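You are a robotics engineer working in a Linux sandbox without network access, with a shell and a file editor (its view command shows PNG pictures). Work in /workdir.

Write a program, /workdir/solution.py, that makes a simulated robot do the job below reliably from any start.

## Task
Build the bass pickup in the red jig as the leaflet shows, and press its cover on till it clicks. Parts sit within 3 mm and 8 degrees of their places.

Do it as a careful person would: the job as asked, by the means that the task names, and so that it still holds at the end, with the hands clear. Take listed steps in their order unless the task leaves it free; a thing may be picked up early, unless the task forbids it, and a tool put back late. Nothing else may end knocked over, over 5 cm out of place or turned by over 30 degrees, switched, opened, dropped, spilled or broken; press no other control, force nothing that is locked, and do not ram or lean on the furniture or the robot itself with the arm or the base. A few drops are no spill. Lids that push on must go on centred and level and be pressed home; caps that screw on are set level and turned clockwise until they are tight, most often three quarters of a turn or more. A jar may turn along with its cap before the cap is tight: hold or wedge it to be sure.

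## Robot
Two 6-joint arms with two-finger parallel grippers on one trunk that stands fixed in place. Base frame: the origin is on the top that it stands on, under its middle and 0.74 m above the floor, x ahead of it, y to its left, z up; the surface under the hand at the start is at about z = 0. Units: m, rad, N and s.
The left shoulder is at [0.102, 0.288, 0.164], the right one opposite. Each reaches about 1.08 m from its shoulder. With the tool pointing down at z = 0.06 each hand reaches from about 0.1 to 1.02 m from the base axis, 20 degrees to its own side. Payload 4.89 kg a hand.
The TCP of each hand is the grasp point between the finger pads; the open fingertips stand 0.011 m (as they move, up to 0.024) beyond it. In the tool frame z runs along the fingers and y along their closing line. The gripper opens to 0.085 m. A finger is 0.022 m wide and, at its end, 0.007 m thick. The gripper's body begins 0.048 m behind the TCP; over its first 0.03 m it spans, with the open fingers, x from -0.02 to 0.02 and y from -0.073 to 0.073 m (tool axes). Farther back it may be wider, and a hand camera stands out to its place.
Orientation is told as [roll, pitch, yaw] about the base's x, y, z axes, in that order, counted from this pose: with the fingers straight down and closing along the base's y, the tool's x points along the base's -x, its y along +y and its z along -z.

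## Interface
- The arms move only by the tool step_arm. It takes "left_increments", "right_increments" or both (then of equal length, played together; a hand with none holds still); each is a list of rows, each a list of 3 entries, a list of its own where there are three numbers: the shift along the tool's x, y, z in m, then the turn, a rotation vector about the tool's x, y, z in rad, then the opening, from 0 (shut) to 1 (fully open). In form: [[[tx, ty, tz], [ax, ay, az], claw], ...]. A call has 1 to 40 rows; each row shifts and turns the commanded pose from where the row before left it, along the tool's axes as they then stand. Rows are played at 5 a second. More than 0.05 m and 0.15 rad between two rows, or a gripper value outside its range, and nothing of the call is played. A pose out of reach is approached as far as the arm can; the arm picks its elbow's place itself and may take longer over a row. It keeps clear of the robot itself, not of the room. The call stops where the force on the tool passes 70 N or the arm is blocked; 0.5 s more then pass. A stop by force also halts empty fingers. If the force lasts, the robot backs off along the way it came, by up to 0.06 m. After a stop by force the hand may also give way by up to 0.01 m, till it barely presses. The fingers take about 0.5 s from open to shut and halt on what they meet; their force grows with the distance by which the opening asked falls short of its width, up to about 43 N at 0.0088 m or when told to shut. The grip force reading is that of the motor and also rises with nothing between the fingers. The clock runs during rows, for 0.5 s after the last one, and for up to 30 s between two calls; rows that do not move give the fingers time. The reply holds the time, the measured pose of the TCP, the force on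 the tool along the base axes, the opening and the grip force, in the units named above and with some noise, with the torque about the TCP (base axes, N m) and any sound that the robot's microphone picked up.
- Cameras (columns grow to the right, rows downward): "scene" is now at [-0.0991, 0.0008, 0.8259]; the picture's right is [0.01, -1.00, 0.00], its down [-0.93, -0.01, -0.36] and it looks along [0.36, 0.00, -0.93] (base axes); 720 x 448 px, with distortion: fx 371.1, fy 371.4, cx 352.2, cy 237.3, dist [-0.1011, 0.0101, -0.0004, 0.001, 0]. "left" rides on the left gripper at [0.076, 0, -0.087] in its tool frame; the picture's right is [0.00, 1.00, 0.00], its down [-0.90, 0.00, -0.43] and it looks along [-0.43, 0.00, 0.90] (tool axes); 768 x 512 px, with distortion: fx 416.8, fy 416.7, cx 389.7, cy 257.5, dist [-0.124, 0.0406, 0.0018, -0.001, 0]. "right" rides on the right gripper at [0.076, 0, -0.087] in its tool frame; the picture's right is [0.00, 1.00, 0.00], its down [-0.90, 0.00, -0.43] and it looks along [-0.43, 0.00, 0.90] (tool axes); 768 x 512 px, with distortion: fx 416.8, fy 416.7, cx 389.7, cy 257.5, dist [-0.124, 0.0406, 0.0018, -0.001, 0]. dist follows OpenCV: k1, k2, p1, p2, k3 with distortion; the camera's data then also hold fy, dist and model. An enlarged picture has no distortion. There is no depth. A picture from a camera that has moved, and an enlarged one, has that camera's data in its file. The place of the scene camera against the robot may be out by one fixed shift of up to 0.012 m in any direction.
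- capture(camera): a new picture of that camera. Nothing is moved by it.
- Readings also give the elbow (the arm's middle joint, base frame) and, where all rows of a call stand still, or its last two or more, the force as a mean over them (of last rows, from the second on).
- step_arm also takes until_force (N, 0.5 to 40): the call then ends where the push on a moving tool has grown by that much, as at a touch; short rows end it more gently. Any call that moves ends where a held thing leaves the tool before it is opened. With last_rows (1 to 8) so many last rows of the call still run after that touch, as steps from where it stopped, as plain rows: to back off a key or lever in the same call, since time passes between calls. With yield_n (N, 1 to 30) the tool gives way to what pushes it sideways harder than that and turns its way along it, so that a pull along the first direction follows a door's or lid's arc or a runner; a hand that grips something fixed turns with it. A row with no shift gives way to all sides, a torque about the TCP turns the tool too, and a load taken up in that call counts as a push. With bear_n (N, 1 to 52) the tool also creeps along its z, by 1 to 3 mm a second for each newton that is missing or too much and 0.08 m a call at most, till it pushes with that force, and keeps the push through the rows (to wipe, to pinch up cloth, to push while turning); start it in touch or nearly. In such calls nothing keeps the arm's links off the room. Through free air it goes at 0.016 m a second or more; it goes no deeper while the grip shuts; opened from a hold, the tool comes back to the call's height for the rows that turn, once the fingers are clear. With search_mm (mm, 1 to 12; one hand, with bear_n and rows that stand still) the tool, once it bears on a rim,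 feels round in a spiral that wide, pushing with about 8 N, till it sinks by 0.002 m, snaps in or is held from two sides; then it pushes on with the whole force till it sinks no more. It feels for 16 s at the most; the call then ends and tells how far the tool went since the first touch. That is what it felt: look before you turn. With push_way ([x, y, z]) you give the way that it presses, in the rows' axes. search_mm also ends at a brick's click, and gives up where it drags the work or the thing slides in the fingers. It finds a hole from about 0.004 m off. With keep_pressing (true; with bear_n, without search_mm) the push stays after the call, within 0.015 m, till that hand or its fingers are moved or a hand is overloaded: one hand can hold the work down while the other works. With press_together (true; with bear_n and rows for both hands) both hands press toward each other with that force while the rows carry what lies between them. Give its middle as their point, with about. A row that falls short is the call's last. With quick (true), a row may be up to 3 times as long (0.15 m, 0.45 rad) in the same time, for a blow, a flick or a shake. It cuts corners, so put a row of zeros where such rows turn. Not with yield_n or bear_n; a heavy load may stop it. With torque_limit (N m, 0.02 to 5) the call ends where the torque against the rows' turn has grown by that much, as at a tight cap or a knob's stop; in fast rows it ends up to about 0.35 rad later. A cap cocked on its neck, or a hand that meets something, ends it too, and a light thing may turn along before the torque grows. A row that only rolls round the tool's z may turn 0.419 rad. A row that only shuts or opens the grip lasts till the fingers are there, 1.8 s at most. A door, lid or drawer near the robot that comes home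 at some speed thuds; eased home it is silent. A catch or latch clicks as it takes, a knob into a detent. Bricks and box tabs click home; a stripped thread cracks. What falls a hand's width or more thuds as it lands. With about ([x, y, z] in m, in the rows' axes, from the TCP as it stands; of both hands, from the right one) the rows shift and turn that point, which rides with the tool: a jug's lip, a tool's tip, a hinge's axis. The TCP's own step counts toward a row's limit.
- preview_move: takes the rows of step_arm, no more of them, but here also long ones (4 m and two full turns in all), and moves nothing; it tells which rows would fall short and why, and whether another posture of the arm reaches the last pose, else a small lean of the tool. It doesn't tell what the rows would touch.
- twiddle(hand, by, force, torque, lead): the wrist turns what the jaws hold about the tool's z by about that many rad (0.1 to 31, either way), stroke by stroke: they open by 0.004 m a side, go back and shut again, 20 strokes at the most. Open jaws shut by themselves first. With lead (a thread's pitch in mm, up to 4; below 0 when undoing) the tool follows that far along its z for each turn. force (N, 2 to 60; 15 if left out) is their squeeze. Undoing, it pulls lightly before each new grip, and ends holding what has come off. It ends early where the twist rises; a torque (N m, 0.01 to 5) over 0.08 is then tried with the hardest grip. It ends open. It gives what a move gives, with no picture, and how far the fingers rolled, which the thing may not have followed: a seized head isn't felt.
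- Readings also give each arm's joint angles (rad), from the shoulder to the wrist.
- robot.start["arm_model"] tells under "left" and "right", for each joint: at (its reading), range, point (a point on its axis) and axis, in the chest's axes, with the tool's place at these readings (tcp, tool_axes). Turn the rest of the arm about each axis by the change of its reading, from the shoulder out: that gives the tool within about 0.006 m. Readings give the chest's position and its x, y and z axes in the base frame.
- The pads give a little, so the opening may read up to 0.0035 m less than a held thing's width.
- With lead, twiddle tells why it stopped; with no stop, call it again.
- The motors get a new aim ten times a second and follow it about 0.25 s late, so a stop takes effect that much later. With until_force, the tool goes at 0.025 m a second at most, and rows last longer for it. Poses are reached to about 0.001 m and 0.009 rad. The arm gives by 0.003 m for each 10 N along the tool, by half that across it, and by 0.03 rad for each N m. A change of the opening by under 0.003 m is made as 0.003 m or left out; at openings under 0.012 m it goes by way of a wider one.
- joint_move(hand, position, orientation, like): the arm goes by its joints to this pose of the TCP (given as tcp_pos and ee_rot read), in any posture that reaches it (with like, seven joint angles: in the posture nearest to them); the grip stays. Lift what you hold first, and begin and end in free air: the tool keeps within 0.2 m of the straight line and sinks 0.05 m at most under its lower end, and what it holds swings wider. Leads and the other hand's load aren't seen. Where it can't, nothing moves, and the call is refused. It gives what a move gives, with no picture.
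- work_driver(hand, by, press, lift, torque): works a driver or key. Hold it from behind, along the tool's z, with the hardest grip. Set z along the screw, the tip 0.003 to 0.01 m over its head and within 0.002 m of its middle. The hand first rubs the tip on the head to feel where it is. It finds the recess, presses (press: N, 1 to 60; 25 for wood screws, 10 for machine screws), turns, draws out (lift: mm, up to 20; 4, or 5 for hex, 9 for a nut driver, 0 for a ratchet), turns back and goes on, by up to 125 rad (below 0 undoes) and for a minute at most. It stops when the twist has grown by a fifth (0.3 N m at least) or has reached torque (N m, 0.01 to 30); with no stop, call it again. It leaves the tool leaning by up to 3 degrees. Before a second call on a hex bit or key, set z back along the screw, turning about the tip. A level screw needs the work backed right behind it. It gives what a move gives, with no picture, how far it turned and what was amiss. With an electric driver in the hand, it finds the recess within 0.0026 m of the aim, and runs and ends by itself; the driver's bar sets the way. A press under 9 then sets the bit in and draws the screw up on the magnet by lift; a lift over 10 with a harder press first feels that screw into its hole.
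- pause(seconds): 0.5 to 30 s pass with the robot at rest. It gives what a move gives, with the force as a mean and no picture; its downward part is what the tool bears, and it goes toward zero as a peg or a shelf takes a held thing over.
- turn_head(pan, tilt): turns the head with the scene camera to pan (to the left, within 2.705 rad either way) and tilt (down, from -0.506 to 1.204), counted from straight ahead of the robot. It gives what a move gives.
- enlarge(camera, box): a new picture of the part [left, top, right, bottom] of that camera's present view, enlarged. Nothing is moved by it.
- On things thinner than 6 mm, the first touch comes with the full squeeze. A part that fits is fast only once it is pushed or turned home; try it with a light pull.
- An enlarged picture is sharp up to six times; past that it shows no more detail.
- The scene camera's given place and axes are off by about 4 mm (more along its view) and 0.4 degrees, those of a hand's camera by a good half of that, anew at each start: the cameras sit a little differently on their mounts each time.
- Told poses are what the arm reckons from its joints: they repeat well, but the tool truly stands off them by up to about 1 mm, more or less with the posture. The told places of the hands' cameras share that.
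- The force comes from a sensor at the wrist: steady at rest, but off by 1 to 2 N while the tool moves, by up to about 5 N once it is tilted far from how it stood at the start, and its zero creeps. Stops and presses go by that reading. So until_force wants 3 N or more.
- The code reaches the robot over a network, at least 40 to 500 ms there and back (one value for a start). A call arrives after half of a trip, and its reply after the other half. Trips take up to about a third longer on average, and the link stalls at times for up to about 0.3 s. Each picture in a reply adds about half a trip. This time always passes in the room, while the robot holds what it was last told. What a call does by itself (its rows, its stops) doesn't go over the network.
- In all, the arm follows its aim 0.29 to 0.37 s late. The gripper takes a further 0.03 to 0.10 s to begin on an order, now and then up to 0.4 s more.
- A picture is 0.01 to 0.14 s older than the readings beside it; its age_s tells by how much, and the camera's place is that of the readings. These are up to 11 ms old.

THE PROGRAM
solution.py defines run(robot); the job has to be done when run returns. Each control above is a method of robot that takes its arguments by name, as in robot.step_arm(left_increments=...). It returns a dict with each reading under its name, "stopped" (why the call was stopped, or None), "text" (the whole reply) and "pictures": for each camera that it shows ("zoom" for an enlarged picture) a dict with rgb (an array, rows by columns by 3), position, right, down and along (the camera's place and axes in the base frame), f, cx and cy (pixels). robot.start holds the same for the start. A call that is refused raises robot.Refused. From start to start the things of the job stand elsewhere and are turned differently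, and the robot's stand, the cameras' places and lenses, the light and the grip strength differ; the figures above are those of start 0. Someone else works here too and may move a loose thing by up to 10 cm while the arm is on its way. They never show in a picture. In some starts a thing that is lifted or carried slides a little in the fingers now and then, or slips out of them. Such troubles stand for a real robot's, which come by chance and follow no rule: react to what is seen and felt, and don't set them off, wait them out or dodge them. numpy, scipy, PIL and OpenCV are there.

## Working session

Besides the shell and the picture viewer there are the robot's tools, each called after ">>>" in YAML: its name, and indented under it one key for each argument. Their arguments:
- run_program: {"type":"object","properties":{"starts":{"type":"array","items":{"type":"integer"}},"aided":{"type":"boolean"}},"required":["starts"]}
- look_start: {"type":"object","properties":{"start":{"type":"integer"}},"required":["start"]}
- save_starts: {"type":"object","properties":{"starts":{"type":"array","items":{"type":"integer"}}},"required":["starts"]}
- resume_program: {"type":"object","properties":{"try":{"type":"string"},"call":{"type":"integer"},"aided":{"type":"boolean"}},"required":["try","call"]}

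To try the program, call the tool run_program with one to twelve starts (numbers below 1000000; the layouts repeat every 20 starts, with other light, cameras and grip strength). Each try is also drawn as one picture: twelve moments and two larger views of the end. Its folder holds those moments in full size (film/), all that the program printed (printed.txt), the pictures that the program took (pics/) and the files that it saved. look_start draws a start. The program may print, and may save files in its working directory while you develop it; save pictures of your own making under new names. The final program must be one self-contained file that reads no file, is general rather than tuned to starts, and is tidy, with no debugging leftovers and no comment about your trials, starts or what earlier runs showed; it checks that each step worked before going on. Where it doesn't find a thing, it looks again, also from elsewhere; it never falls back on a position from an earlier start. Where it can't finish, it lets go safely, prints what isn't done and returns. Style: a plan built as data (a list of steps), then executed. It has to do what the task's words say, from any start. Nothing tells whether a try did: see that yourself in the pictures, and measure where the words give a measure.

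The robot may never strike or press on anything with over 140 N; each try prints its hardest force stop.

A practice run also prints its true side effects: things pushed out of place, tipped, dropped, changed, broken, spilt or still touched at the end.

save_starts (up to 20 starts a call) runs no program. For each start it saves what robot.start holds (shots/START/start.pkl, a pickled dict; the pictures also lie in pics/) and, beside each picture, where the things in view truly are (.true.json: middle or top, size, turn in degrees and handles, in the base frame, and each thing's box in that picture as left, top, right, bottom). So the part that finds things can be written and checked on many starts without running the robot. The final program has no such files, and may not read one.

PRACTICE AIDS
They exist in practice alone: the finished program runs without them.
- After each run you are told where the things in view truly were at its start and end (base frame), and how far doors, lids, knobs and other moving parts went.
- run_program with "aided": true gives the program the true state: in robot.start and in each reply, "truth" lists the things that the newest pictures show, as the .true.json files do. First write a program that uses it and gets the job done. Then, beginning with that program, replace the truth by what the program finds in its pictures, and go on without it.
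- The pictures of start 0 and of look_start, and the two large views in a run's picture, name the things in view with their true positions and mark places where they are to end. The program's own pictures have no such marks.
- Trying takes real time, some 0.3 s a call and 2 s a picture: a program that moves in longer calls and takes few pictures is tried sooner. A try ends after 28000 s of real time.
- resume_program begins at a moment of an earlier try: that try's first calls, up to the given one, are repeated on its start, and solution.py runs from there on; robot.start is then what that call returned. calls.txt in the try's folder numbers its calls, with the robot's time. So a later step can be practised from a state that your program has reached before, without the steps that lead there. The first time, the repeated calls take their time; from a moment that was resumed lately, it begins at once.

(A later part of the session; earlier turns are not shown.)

```bash
cd /workdir && ls src dev runs | head -120 && wc -l solution.py && awk 'length>135 {print FILENAME": "FNR": "length}' src/*.py && grep -n "trials" src/*.py
```

```text
dev:
build.py
det.pkl
drops.py
heL.npy
hooks.py
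last.sh
layouts.json
lib0.py
lib1.py
load.py
m.png
m1.png
m1.py
m2.py
meas.py
mkresume.py
mont.py
notes.sh
resume.py
short.py
show.py
solution_019.py
src_016
src_018
src_019
src_023
src_026
src_029
stats.py
sub.py
t1.py
t_bias.py
t_coil.py
t_det.py
t_det2.py
t_det3.py
t_fit.py
t_free.py
t_g.py
t_held.py
t_held2.py
t_kin.py
t_lay.py
t_leaf.py
t_lie.py
t_lying.py
t_one.py
t_peck.py
t_plan.py
t_re.py
t_rej.py
t_scan.py
t_self.py
t_study.py
tricks.py
x_one.py
x_self.py
x_survey.py
x_wig.py

runs:
002_start1
003_start0
004_start0
005_start0
005_start1
005_start2
005_start3
005_start4
005_start5
005_start6
005_start7
005_start8
005_start9
006_start10
006_start11
006_start12
006_start13
006_start14
006_start15
006_start16
006_start17
006_start18
006_start19
006_start6
006_start8
007_start1
008_start2
009_start1
010_start1
011_start1
012_start0
013_start21
013_start22
013_start23
013_start24
013_start25
013_start26
013_start27
013_start28
013_start29
013_start30
014_start31
014_start33
014_start35
014_start36
014_start38
014_start39
015_start1
015_start9
016_start0
016_start1
016_start10
016_start3
016_start7
016_start9
017_start7
018_start13
018_start15
1841 solution.py
src/b_shapes.py: 81: 145
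src/h_scout.py: 292: 143
src/h_scout.py: 308: 137
src/i_grasp.py: 57: 142
src/i_grasp.py: 64: 137
src/i_grasp.py: 189: 139
src/i_grasp.py: 217: 138
src/c_vision.py:214:    trials = []
src/c_vision.py:221:        trials += [(merit, *foot, yaw) for merit, foot in zip(merits, feet)]
src/c_vision.py:222:    guesses = [frame(*place) for _, *place in sorted(trials, reverse=True)[:12]]
```

```bash
cd /workdir && sed -n 78,84p src/b_shapes.py; echo ------; sed -n 289,310p src/h_scout.py; echo ------; sed -n 54,66p src/i_grasp.py; echo -----; sed -n 186,191p src/i_grasp.py; echo ----; sed -n 214,219p src/i_grasp.py; echo ----; sed -n 205,228p src/c_vision.py
```

```text
JIG = prism("jig", (139.0, 89.2, 14), 7, 0, foot_weight=0,
            marks=[rim((49, 28), 1, 7, (90, 90), weight=0.5, spacing=4.5)])
PLATE = prism("baseplate", (96, 54, 2.5), 3, 0.6, posts=[(x, y, 1.5, 3, 18) for x, y in PINS],
              marks=[ring(radius, z, slopes, pin, 0.5) for pin in PINS for radius, z, slopes in ((0.8, 19.25, (90, 45)), (1.5, 18.55, (45, 0)))],
              extras=[*(block((x - 1.5, x + 1.5), (y - 1.5, y + 1.5), (1.25, 19.25), 1.5) for x, y in PINS),
                      *(block((-23, 23), (y - 0.6, y + 0.6), (1.25, 2.25)) for y in (-7.8, 7.8))])
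PLATE_PINS = Shape("baseplate's pins", PLATE.half, PLATE.corner, PLATE.rims[PLATE.rims[:, 2] > 5], PLATE.solids, PLATE.posts)
------
        if views:
            self.recheck(self.bench.loose(shape), views, centre, span)
            found = list(self.askew_parts(shape, views, centre, span))
            self.merge([part for part in self.bench.loose() if part.shape is not shape or not any(overlap(part, new) for new in found)], found)

    def survey(self):
        for x, y in CELLS:
            self.search(carried(self.bench.board, (x, y, 0)))

    def start_afresh(self, shape):
        """Counts the whole bench as still to be searched: from above, from the side, and from several sides."""
        cells = carried(self.bench.board, [(x, y, 0) for x, y in CELLS + WIDER_CELLS])
        self.unsearched = [partial(self.search, cell, lean=lean) for lean in (0.0, 0.3) for cell in cells]
        self.unsearched += [partial(self.study, shape, cell) for cell in cells[:len(CELLS)]]

    def choose(self, shape):
        """The loose part of this kind to take next; the search goes on while none is known that promises well."""
        bench = self.bench
        while True:
            part = min(bench.loose(shape), key=lambda part: (bench.tries(part) - 2.5 * bench.is_on_jig(part), -part.score), default=None)
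            if self.unsearched and (part is None or bench.tries(part) > 3):
                self.unsearched.pop(0)()
------
    PLATE: Handling((*(Handle(frame(x, z=19.25), 27, (14, 10)) for x in (-40, 40)),
                     Handle(frame(z=1.25), 54, (4,), both_ways(12, 24))), RECESS, 5, 22),
    SPACER: Handling((Handle(frame(z=3), 10, (4.8,), both_ways(6)),
                      Handle(frame(z=3, yaw=np.pi / 2), 46, (4.8,), cost=3), *edgewise(SPACER, 7, 4.5)), 18, 8, 10, frame(12, yaw=np.pi / 2)),
    BAR: Handling((Handle(frame(z=3), 13, (4.8, 4), both_ways(10, 20)),
                   Handle(frame(z=3, yaw=np.pi / 2), 68, (4.8,), cost=3), *edgewise(BAR, 7, 4.5)), 6, 1),
    COIL: Handling((Handle(frame(z=6), 23, (9, 5.5, 3.5), both_ways(10, 20, 30)), *askew(COIL), *edgewise(COIL, 7, 5)), 12, 7),
    POLE: Handling((Handle(frame(z=11), 9.5, (11, 8, 5.5, 3.4), both_ways(5), narrow=True, turns=12),), 18, 10),
    COVER: Handling((Handle(frame(z=11), 54, (14, 9, 5), both_ways(12, 24)),), 22, 1)}
LYING_POLE_HANDLES = (Handle(frame(x=-4.75, pitch=-np.pi / 2), 9.5, (8.6, 6.5), both_ways(2, 4, 6, 8, 12)),
                      Handle(frame(x=-4.75, pitch=-np.pi / 2) @ frame(yaw=np.pi / 2), 22, (8.6, 7, 6), both_ways(4, 8, 10), narrow=True))
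LEANS = both_ways(0.2, 0.4, 0.6, 0.8, 1.05)
HOVER, LET_GO = 32.0, 5.0
-----
            level = frame(x, y, 0, yaw_of(bench.board))
            ground = bench.ground(carried(level, np.vstack([body + shift for shift in around(np.zeros(3), 12)])))
            taken = [*bench.tried, *(spot[:2, 3] for spot in spots)]
            if np.ptp(ground) < 0.5 and ground[0] < BOARD_TOP + 1 and x > 170 and all(np.hypot(*(place - (x, y))) > 50 for place in taken):
                level = raised(level, ground[0] + depth)
                if clearance(np.c_[carried(level, body), np.zeros(len(body))], upright) > 24:
----
    def resting_goal(self, arm):
        """Where the held part can be set aside; failing that, where it came from."""
        load = arm.load
        choices = (self.best_goal(arm, load.part, inverse(load.pose), load.width, goals, 2)[1] for goals in self.resting_goals(load.part))
        return next((goal for goal in choices if goal is not None), load.part.pose)
----
            for (x, y, _), yaw, merit in zip(points[peaks][order], best_yaw[peaks][order], best[peaks][order])]


def leaflet_in(views, expected):
    """Where the foot of the leaflet is; it is sought widely round the expected pose."""
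    places, tangents, _ = LEAFLET.edges(np.array([0, 0, 1e4]))
    ends = carried(LEAFLET_LEAN, np.stack([places, places + tangents]))
    feet = np.array(list(itertools.product(range(-70, 71, 5), range(-150, 151, 6), (0,)))) + expected[:3, 3] * (1, 1, 0)
    fields = [np.pad(edge_field(view.blurred(2.0), view.blurred(11.2), 1.2), 1) for view in views]
    trials = []
    for yaw in yaw_of(expected) + np.arange(-0.26, 0.27, 0.02):
        points, merits = carried(frame(yaw=yaw), ends) + feet[:, None, None], np.zeros(len(feet))
        for view, edges in zip(views, fields):
            pixels = view.pixels(points)
            columns, rows = np.clip(pixels[:, 0] + 1.5, 0, np.array(edges.shape[::-1]) - 1).astype(int).transpose(2, 0, 1)
            merits -= (edges[rows, columns] * (unit(pixels[:, 1] - pixels[:, 0]) @ (1, -1j)) ** 2).real.mean(1)
        trials += [(merit, *foot, yaw) for merit, foot in zip(merits, feet)]
    guesses = [frame(*place) for _, *place in sorted(trials, reverse=True)[:12]]
    best = max((fit(LEAFLET, guess @ LEAFLET_LEAN, views, (3, 3, 1, 0.002, 0.002, 0.01)) for guess in guesses),
               key=lambda match: match.score)
    return Match(levelled(best.pose @ inverse(LEAFLET_LEAN)), best.score)
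```

```bash
cd /workdir && sed -n 1,420p solution.py
```

```text
"""Builds the bass pickup in the red jig, as the leaflet shows, and presses its cover on.

The hand cameras find the jig and the parts by fitting edge models of them. Each grasp and each
path is checked against a model of the bench, and each step is checked by touch and by sight.
Lengths are in mm, angles in rad, and a pose is a 4 x 4 matrix.
"""
import itertools
from contextlib import suppress
from dataclasses import dataclass, field
from functools import lru_cache, partial

import cv2
import numpy as np
from scipy import fft
from scipy.optimize import least_squares
from scipy.spatial import ConvexHull
from scipy.spatial.transform import Rotation


class Setback(Exception):
    """An attempt has failed; the step may be tried again."""


# ---------------------------------------------------------------- geometry

def frame(x=0.0, y=0.0, z=0.0, yaw=0.0, pitch=0.0, roll=0.0):
    pose = np.eye(4)
    pose[:3, :3] = Rotation.from_euler("ZYX", [yaw, pitch, roll]).as_matrix()
    pose[:3, 3] = x, y, z
    return pose


def twisted(twist):
    """The pose given by a shift and a rotation vector."""
    pose = np.eye(4)
    pose[:3, :3] = Rotation.from_rotvec(twist[3:]).as_matrix()
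    pose[:3, 3] = twist[:3]
    return pose


def twist_of(pose):
    return np.r_[pose[:3, 3], Rotation.from_matrix(pose[:3, :3]).as_rotvec()]


def inverse(pose):
    return np.linalg.inv(pose)


def carried(pose, points):
    return np.asarray(points, float) @ pose[:3, :3].T + pose[:3, 3]


def shifted(pose, shift):
    moved = pose.copy()
    moved[:3, 3] += shift
    return moved


def raised(pose, height):
    return shifted(pose, (0, 0, height))


def yaw_of(pose):
    return np.arctan2(pose[1, 0], pose[0, 0])


def tilt_of(pose):
    return np.arccos(np.clip(abs(pose[2, 2]), 0, 1))


def levelled(pose):
    return frame(*pose[:3, 3], yaw=yaw_of(pose))


def distance(a, b):
    return np.linalg.norm(a[:3, 3] - b[:3, 3])


def nearest_of(poses, pose):
    """Of poses at one place, the one that is turned most like this one."""
    return max(poses, key=lambda other: np.trace(other[:3, :3].T @ pose[:3, :3]))


def unit(vectors):
    return vectors / np.maximum(np.linalg.norm(vectors, axis=-1, keepdims=True), 1e-9)


def around(centre, radius):
    """Eight points in turn on a level circle."""
    angles = np.arange(8) * np.pi / 4
    return centre + radius * np.c_[np.cos(angles), np.sin(angles), 0 * angles]


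def line_between(a, b, step, turn=0.13):
    """Poses on the straight way from a to b, without a."""
    twist = twist_of(inverse(a) @ b)
    count = int(np.ceil(max(np.linalg.norm(twist[:3]) / step, np.linalg.norm(twist[3:]) / turn, 1)))
    return [a @ twisted(twist * k / count) for k in range(1, count + 1)]


@dataclass(eq=False)
class Solid:
    """A block about the origin of its pose; its upright edges may be rounded."""
    pose: np.ndarray
    half: np.ndarray
    corner: float = 0.0

    def moved(self, pose):
        return Solid(pose @ self.pose, self.half, self.corner)

    def distance_to(self, points):
        out = np.abs((points - self.pose[:3, 3]) @ self.pose[:3, :3]) - self.half
        x, y, z = out[..., 0] + self.corner, out[..., 1] + self.corner, out[..., 2]
        flat = np.hypot(np.maximum(x, 0), np.maximum(y, 0)) + np.minimum(np.maximum(x, y), 0) - self.corner
        return np.hypot(np.maximum(flat, 0), np.maximum(z, 0)) + np.minimum(np.maximum(flat, z), 0)

    def hides(self, eye, points):
        """Tells for each point whether the block lies between it and the eye."""
        start = (eye - self.pose[:3, 3]) @ self.pose[:3, :3]
        way = (points - eye) @ self.pose[:3, :3] + 1e-9
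        a, b = (-self.half - start) / way, (self.half - start) / way
        enters, leaves = np.minimum(a, b).max(-1), np.maximum(a, b).min(-1)
        return (enters < leaves) & (enters < 0.99) & (leaves > 0)

    def skin(self, spacing):
        """Points on the surface, as balls of no radius."""
        axes = [np.linspace(-h, h, int(np.ceil(2 * h / spacing)) + 1) for h in self.half]
        points = np.stack(np.meshgrid(*axes), -1).reshape(-1, 3)
        points = points[(np.abs(points) > self.half - 1e-6).any(1)]
        core = np.clip(points[:, :2], self.corner - self.half[:2], self.half[:2] - self.corner)
        beyond = points[:, :2] - core
        points[:, :2] = core + unit(beyond) * np.minimum(np.linalg.norm(beyond, axis=1), self.corner)[:, None]
        return np.c_[carried(self.pose, points), np.zeros(len(points))]


def block(xs, ys, zs, corner=0.0):
    low, high = np.sort(np.array([xs, ys, zs], float)).T
    return Solid(frame(*(low + high) / 2), (high - low) / 2, corner)


def strut(a, b, width, thickness):
    """A block from point a to point b of the y-z plane."""
    (ya, za), (yb, zb) = a, b
    pose = frame(0, (ya + yb) / 2, (za + zb) / 2, roll=np.arctan2(zb - za, yb - ya))
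    return Solid(pose, np.array([width, np.hypot(yb - ya, zb - za) + thickness, thickness]) / 2)


def clearance(balls, solids, enough=40.0):
    """The least distance between the balls (x, y, z, radius) and the solids."""
    balls = balls.reshape(-1, 4)
    low, high = (balls[:, :3] - balls[:, 3:]).min(0), (balls[:, :3] + balls[:, 3:]).max(0)
    least = enough
    for solid in solids:
        span = np.abs(solid.pose[:3, :3]) @ solid.half + max(least, 0)
        if (solid.pose[:3, 3] + span > low).all() and (solid.pose[:3, 3] - span < high).all():
            least = min(least, (solid.distance_to(balls[:, :3]) - balls[:, 3]).min())
    return least


# ---------------------------------------------------------------- what the things look like

def rim(half, corner, z, slopes, at=(0, 0), weight=1.0, spacing=2.5, bevel=0.0):
    """Edge points round a rounded rectangle: place, tangent, the normals of both faces, weight, bevel.

    The slopes tell in degrees how far those normals point upward.
    """
    angles = (np.arange(257) + 0.5) * np.pi / 128
    outward = np.c_[np.cos(angles), np.sin(angles)]
    line = np.sign(outward) * (np.array(half[:2]) - corner) + corner * outward + at
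    run = np.r_[0, np.cumsum(np.linalg.norm(np.diff(line, axis=0), axis=1))]
    count = max(4 * round(run[-1] / spacing / 4), 12)
    x, y, angle = (np.interp((np.arange(count) + 0.5) * run[-1] / count, run, v) for v in (*line.T, angles))
    cos, sin, one = np.cos(angle), np.sin(angle), np.ones(count)
    faces = [np.c_[cos * np.cos(s), sin * np.cos(s), one * np.sin(s)] for s in np.radians(slopes)]
    end_bonus = 0.6 * (half[0] / half[1] - 1) * cos ** 8
    return np.c_[x, y, z * one, -sin, cos, 0 * one, faces[0], faces[1], weight * (1 + end_bonus), bevel * one]


def ring(radius, z, slopes=(90, 90), at=(0, 0), weight=1.0, spacing=2.0, bevel=0.0):
    return rim((radius, radius), radius, z, slopes, at, weight, spacing, bevel)


@dataclass(eq=False)
class Shape:
    """A kind of thing, about the middle of its body, with x along its length.

    Posts are upright round rods, given as x, y, radius, foot and top.
    """
    name: str
    half: np.ndarray
    corner: float
    rims: np.ndarray
    solids: list
    posts: tuple = ()

    @property
    def is_round(self):
        return self.half[0] == self.corner

    def edges(self, eye):
        """Places, tangents and weights of the edges that face an eye given in the shape's frame."""
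        places, tangents, one, other, weights, bevels = np.split(self.rims, [3, 6, 9, 12, 13], axis=1)
        a, b = ((unit(eye - places) * face).sum(1, keepdims=True) for face in (one, other))
        crest = unit(np.where(a * b > 0, one + other, np.abs(b) * one + np.abs(a) * other))
        edges = [np.c_[places + bevels * (crest - one - other), tangents, weights][np.maximum(a, b)[:, 0] > 0.08]]
        for x, y, radius, foot, top in self.posts:
            out_x, out_y = unit(eye[:2] - (x, y)) * radius
            edges.append([(x - out_y * side, y + out_x * side, z, 0, 0, 1, 0.7)
                          for side in (-1, 1) for z in np.linspace(foot, top, 13)])
        edges = np.vstack(edges)
        return edges[:, :3], edges[:, 3:6], edges[:, 6]


def prism(name, size, corner, bevel, holes=(), marks=(), extras=(), posts=(), foot_weight=0.3):
    half = np.array(size) / 2
    spacing = max(half[0] / 15, 2.0)
    rims = [rim(half, corner, half[2], (90, 0), spacing=spacing, bevel=bevel),
            rim(half, corner, -half[2], (-90, 0), weight=foot_weight, spacing=spacing, bevel=bevel),
            *(ring(radius, half[2], at=(x, y)) for x, y, radius in holes), *marks]
    return Shape(name, half, corner, np.vstack(rims), [Solid(np.eye(4), half, corner), *extras], posts)


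def on_edge(shape, *levels):
    """The model of a flat part that stands on a long side; lines run round that side at the given levels."""
    rims = np.vstack([rim(shape.half, shape.corner, side * z, (side * slope, 0), bevel=0.3 * (slope > 0)) for side in (-1, 1)
                      for z, slope in ((shape.half[2], 90), *((level, 0) for level in levels))])
    rims[:, :12] = carried(frame(roll=np.pi / 2), rims[:, :12].reshape(-1, 3)).reshape(-1, 12)
    return Shape(shape.name, shape.half[[0, 2, 1]], 0.5, rims, [Solid(np.eye(4), shape.half[[0, 2, 1]], 0.5)])


PINS = [(x, y) for x in (-40, 40) for y in (-12, 12)]
POLE_XS = (-28.5, -9.5, 9.5, 28.5)
RECESS = 2.4

JIG = prism("jig", (139.0, 89.2, 14), 7, 0, foot_weight=0,
            marks=[rim((49, 28), 1, 7, (90, 90), weight=0.5, spacing=4.5)])
PLATE = prism("baseplate", (96, 54, 2.5), 3, 0.6, posts=[(x, y, 1.5, 3, 18) for x, y in PINS],
              marks=[ring(radius, z, slopes, pin, 0.5) for pin in PINS for radius, z, slopes in ((0.8, 19.25, (90, 45)), (1.5, 18.55, (45, 0)))],
              extras=[*(block((x - 1.5, x + 1.5), (y - 1.5, y + 1.5), (1.25, 19.25), 1.5) for x, y in PINS),
                      *(block((-23, 23), (y - 0.6, y + 0.6), (1.25, 2.25)) for y in (-7.8, 7.8))])
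PLATE_PINS = Shape("baseplate's pins", PLATE.half, PLATE.corner, PLATE.rims[PLATE.rims[:, 2] > 5], PLATE.solids, PLATE.posts)
SPACER = prism("spacer", (46, 10, 6), 1, 0.2, holes=[(x, 0, 2.05) for x in (-12, 12)])
BAR = prism("alnico bar", (68, 13, 6), 1, 0.6)
COIL = prism("coil", (90, 23, 12), 11.5, 0.3, holes=[(x, 0, 5.2) for x in POLE_XS] + [(x, 0, 2.0) for x in (-40, 40)])
COVER = prism("cover", (96, 54, 22), 4, 0.5, holes=[(x, y, 5.5) for x in POLE_XS for y in (-12, 12)])
POLE = Shape("pole piece", np.array([4.75, 4.75, 11]), 4.75,
             np.vstack([ring(radius, side * z, side * np.array(slopes), spacing=1.0) for side in (-1, 1)
                        for radius, z, slopes in ((3.75, 11, (90, 45)), (4.75, 10, (45, 0)))]),
             [Solid(np.eye(4), np.array([4.75, 4.75, 11]), 4.75)], [(0, 0, 4.75, -9, 9)])
ON_EDGE = {COIL: on_edge(COIL, 4.5), **{shape: prism(shape.name, 2 * shape.half[[0, 2, 1]], 0.5, 0.4) for shape in (SPACER, BAR)}}
LEAFLET = prism("leaflet", (420, 302, 2), 1, 0, foot_weight=0)
LEAFLET_LEAN = frame(0, -76, 134, roll=-np.radians(60))


# ---------------------------------------------------------------- seeing

class View:
    """An enlarged picture of a hand camera, and what stands in front of its lens."""

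    def __init__(self, picture, offset, lens_error, blinds):
        self.told = frame(*np.multiply(picture["position"], 1000) + offset)
        self.told[:3, :3] = Rotation.from_matrix(np.c_[picture["right"], picture["down"], picture["along"]]).as_matrix()
        self.pose, self.blinds = self.told @ lens_error, blinds
        self.focal, self.centre = picture["f"], np.array([picture["cx"], picture["cy"]])
        self.image = np.sqrt(np.asarray(picture["rgb"], np.float32)[..., :3] + 8)
        self.noise = np.median(np.linalg.norm(self.blurred(0.7) - self.blurred(2.8), axis=2))

    @lru_cache(maxsize=12)
    def blurred(self, pixels):
        return cv2.GaussianBlur(self.image, (0, 0), pixels)

    @property
    def eye(self):
        return self.pose[:3, 3]

    def pixels(self, points):
        seen = (points - self.eye) @ self.pose[:3, :3]
        return seen[..., :2] / np.maximum(seen[..., 2:], 1.0) * self.focal + self.centre

    def scale(self, point):
        """Pixels per mm at a point."""
        return self.focal / max((point - self.eye) @ self.pose[:3, 2], 1.0)

    def shows(self, points, hiders=()):
        pixels = self.pixels(points)
        shown = (pixels > 4).all(-1) & (pixels < np.array(self.image.shape[1::-1]) - 5).all(-1)
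        for solid in (*self.blinds, *hiders):
            shown &= ~solid.hides(self.eye, points)
        return shown

    def colours(self, points, blur):
        """The colours on a two-way array of points, blurred by so many mm."""
        octaves = np.clip(np.log2(blur * self.scale(points.reshape(-1, 3).mean(0)) / 0.7), 0, 4)
        return cv2.remap(self.blurred(0.7 * 2 ** (round(2 * octaves) / 2)), self.pixels(points).astype(np.float32), None,
                         cv2.INTER_LINEAR, borderMode=cv2.BORDER_REPLICATE)


@dataclass
class Edges:
    """Model edge points, and the offsets and strengths of the picture's edges across each."""
    points: np.ndarray
    normals: np.ndarray
    weights: np.ndarray
    offsets: np.ndarray
    strengths: np.ndarray

    def support(self, shifts, width):
        return self.strengths * np.exp(-0.5 * ((shifts[..., None] - self.offsets) / width) ** 2)

    def nearest(self, shifts, width):
        """The offset of the edge that suits each shifted point best, and how well it does."""
        support = self.support(shifts, width)
        return self.offsets[np.arange(len(shifts)), support.argmax(1)], support.max(1)


def edges_in(view, shape, pose, reach, hiders):
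    points, tangents, weights = shape.edges(carried(inverse(pose), view.eye))
    points, tangents = carried(pose, points), tangents @ pose[:3, :3].T
    normals = np.cross(unit(points - view.eye), tangents)
    usable = view.shows(points, hiders) & (np.linalg.norm(normals, axis=1) > 0.25) & (weights > 0)
    if not usable.any():
        return np.zeros((0, 3)), np.zeros((0, 3)), np.zeros(0), np.zeros((0, 4)), np.zeros((0, 4))
    points, tangents, normals = points[usable], tangents[usable], unit(normals[usable])
    step = max(0.5 / view.scale(pose[:3, 3]), 0.08, reach / 40)
    across = step * np.arange(-int(reach / step) - 3, int(reach / step) + 4)
    lines = points[:, None] + normals[:, None] * across[:, None]
    aside = tangents[:, None] * 3 * step
    grid = np.concatenate([lines - aside, lines, lines + aside])
    fine, soft = (view.colours(grid, blur * step).reshape(3, len(points), -1, 3) for blur in (1.4, 7))

    def rise(strips):
        profile = strips.mean(0)
        return np.linalg.norm(profile[:, 3:] - profile[:, :-3] + profile[:, 2:-1] - profile[:, 1:-2], axis=2)

    slope = np.minimum(rise(fine), 1.25 * rise(fine - soft))
    slant = np.linalg.norm(fine[2] - soft[2] - fine[0] + soft[0], axis=2)[:, 2:-3]
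    before, peak, after = slope[:, :-2], slope[:, 1:-1], slope[:, 2:]
    contrast = np.maximum(peak - 0.5 * slant, 0) * ((peak >= before) & (peak > after))
    faint = 0.1 + 3 * view.noise * min(1.0, 0.8 / (step * view.scale(pose[:3, 3])))
    strengths = contrast ** 2 / (contrast ** 2 + faint ** 2) * (0.6 + 0.4 * contrast / (contrast.max(1, keepdims=True) + 1e-6))
    offsets = across[2:-3] + step * (0.5 + 0.5 * (before - after) / np.minimum(before - 2 * peak + after, -1e-6))
    best = np.argsort(-strengths, axis=1)[:, :4]
    return points, normals, weights[usable], np.take_along_axis(offsets, best, 1), np.take_along_axis(strengths, best, 1)


def edges_of(views, shape, pose, reach, hiders=()):
    return Edges(*map(np.concatenate, zip(*(edges_in(view, shape, pose, reach, hiders) for view in views))))


@dataclass
class Match:
    """Where a shape fits, and the share of its visible edges that the pictures bear out."""
    pose: np.ndarray
    score: float


def best_guess(edges, levers, spread, width):
    """A broad random search for the twist that lays the most model points on edges."""
    dice = np.random.default_rng(0)
    mean, root = np.zeros(6), np.diag(spread)
    for blur in np.geomspace(max(width, 0.3 * np.abs(levers * spread).sum(1).mean()), width, 9):
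        twists = mean + dice.standard_normal((260, 6)) @ root.T
        twists[0] = mean
        merit = edges.support(twists @ levers.T, blur).max(2) @ edges.weights / edges.weights.sum()
        elite = twists[np.argsort(0.006 * ((twists / spread) ** 2).sum(1) - merit)[:26]]
        mean, root = elite.mean(0), np.linalg.cholesky(1.2 * np.cov(elite.T) + np.diag(0.01 * spread) ** 2)
    return mean


def fit(shape, guess, views, spread, hiders=(), axes=np.eye(3)):
    """Lays a shape's edges on the pictures. The spread tells how far the guess may be out,
    along and about the given axes."""
    spread, twist = np.array(spread, float), np.zeros(6)
    grain = max(0.2, 0.75 / np.mean([view.scale(guess[:3, 3]) for view in views]))
    first_reach = np.clip(2.5 * spread[:3].max() + 1.5 * spread[3:].max() * shape.half.max(), 5 * grain, 14)

    def posed():
        pose = shifted(guess, axes @ twist[:3])
        pose[:3, :3] = Rotation.from_rotvec(axes @ twist[3:]).as_matrix() @ guess[:3, :3]
        return pose

    for stage, reach in enumerate((first_reach, 8 * grain, 4 * grain)):
        pose = posed()
        edges = edges_of(views, shape, pose, reach, hiders)
        if edges.weights.sum() < 10:
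            return Match(guess, 0.0)
        levers = np.c_[edges.normals @ axes, np.cross(edges.points - pose[:3, 3], edges.normals) @ axes]
        step = best_guess(edges, levers, spread, 1.5 * grain) if stage == 0 else np.zeros(6)
        for _ in range(5):
            offsets, support = edges.nearest(levers @ step, grain * (1.0 if stage == 2 else 1.5))
            trust = support * edges.weights * 6 * len(views) / (edges.weights.sum() * grain ** 2 / 4)
            step = np.linalg.solve(levers.T * trust @ levers + np.diag(spread ** -2.0),
                                   levers.T * trust @ offsets - twist / spread ** 2)
        twist += step
    return Match(posed(), edges.nearest(levers @ step, 1.3 * grain)[1] @ edges.weights / edges.weights.sum())


def lens_error_from(views, poses):
    """How a camera sits off its told place, and where a level thing is that was fitted in each view."""
    sightings = [(view.told, inverse(view.pose) @ pose) for view, pose in zip(views, poses)]

    def misfit(unknown):
        error, pose = twisted(unknown[:6]), frame(*unknown[6:])
        gaps = [twist_of(inverse(pose) @ told @ error @ seen) / (0.25, 0.25, 0.4, 0.006, 0.006, 0.002)
                for told, seen in sightings]
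        return np.concatenate(gaps + [unknown[:6] / (1.5, 1.5, 1.5, 0.003, 0.003, 0.003)])

    start = np.r_[np.zeros(6), poses[0][:3, 3], yaw_of(poses[0])]
    solved = least_squares(misfit, start, x_scale=[1, 1, 1, 0.01, 0.01, 0.01, 1, 1, 1, 0.01]).x
    return twisted(solved[:6]), frame(*solved[6:])


def edge_field(fine, soft, faint):
    """The directions of the sharp edges in a picture, as doubled angles of length up to one."""
    plain, crisp = (cv2.Sobel(image, cv2.CV_32F, 1, 0) + 1j * cv2.Sobel(image, cv2.CV_32F, 0, 1) for image in (fine, fine - soft))
    energy = (np.abs(crisp) ** 2).sum(2) + 1e-9
    strength = np.minimum(energy, (np.abs(plain) ** 2).sum(2))
    return (crisp ** 2).sum(2) / energy * strength / (strength + faint ** 2)
```

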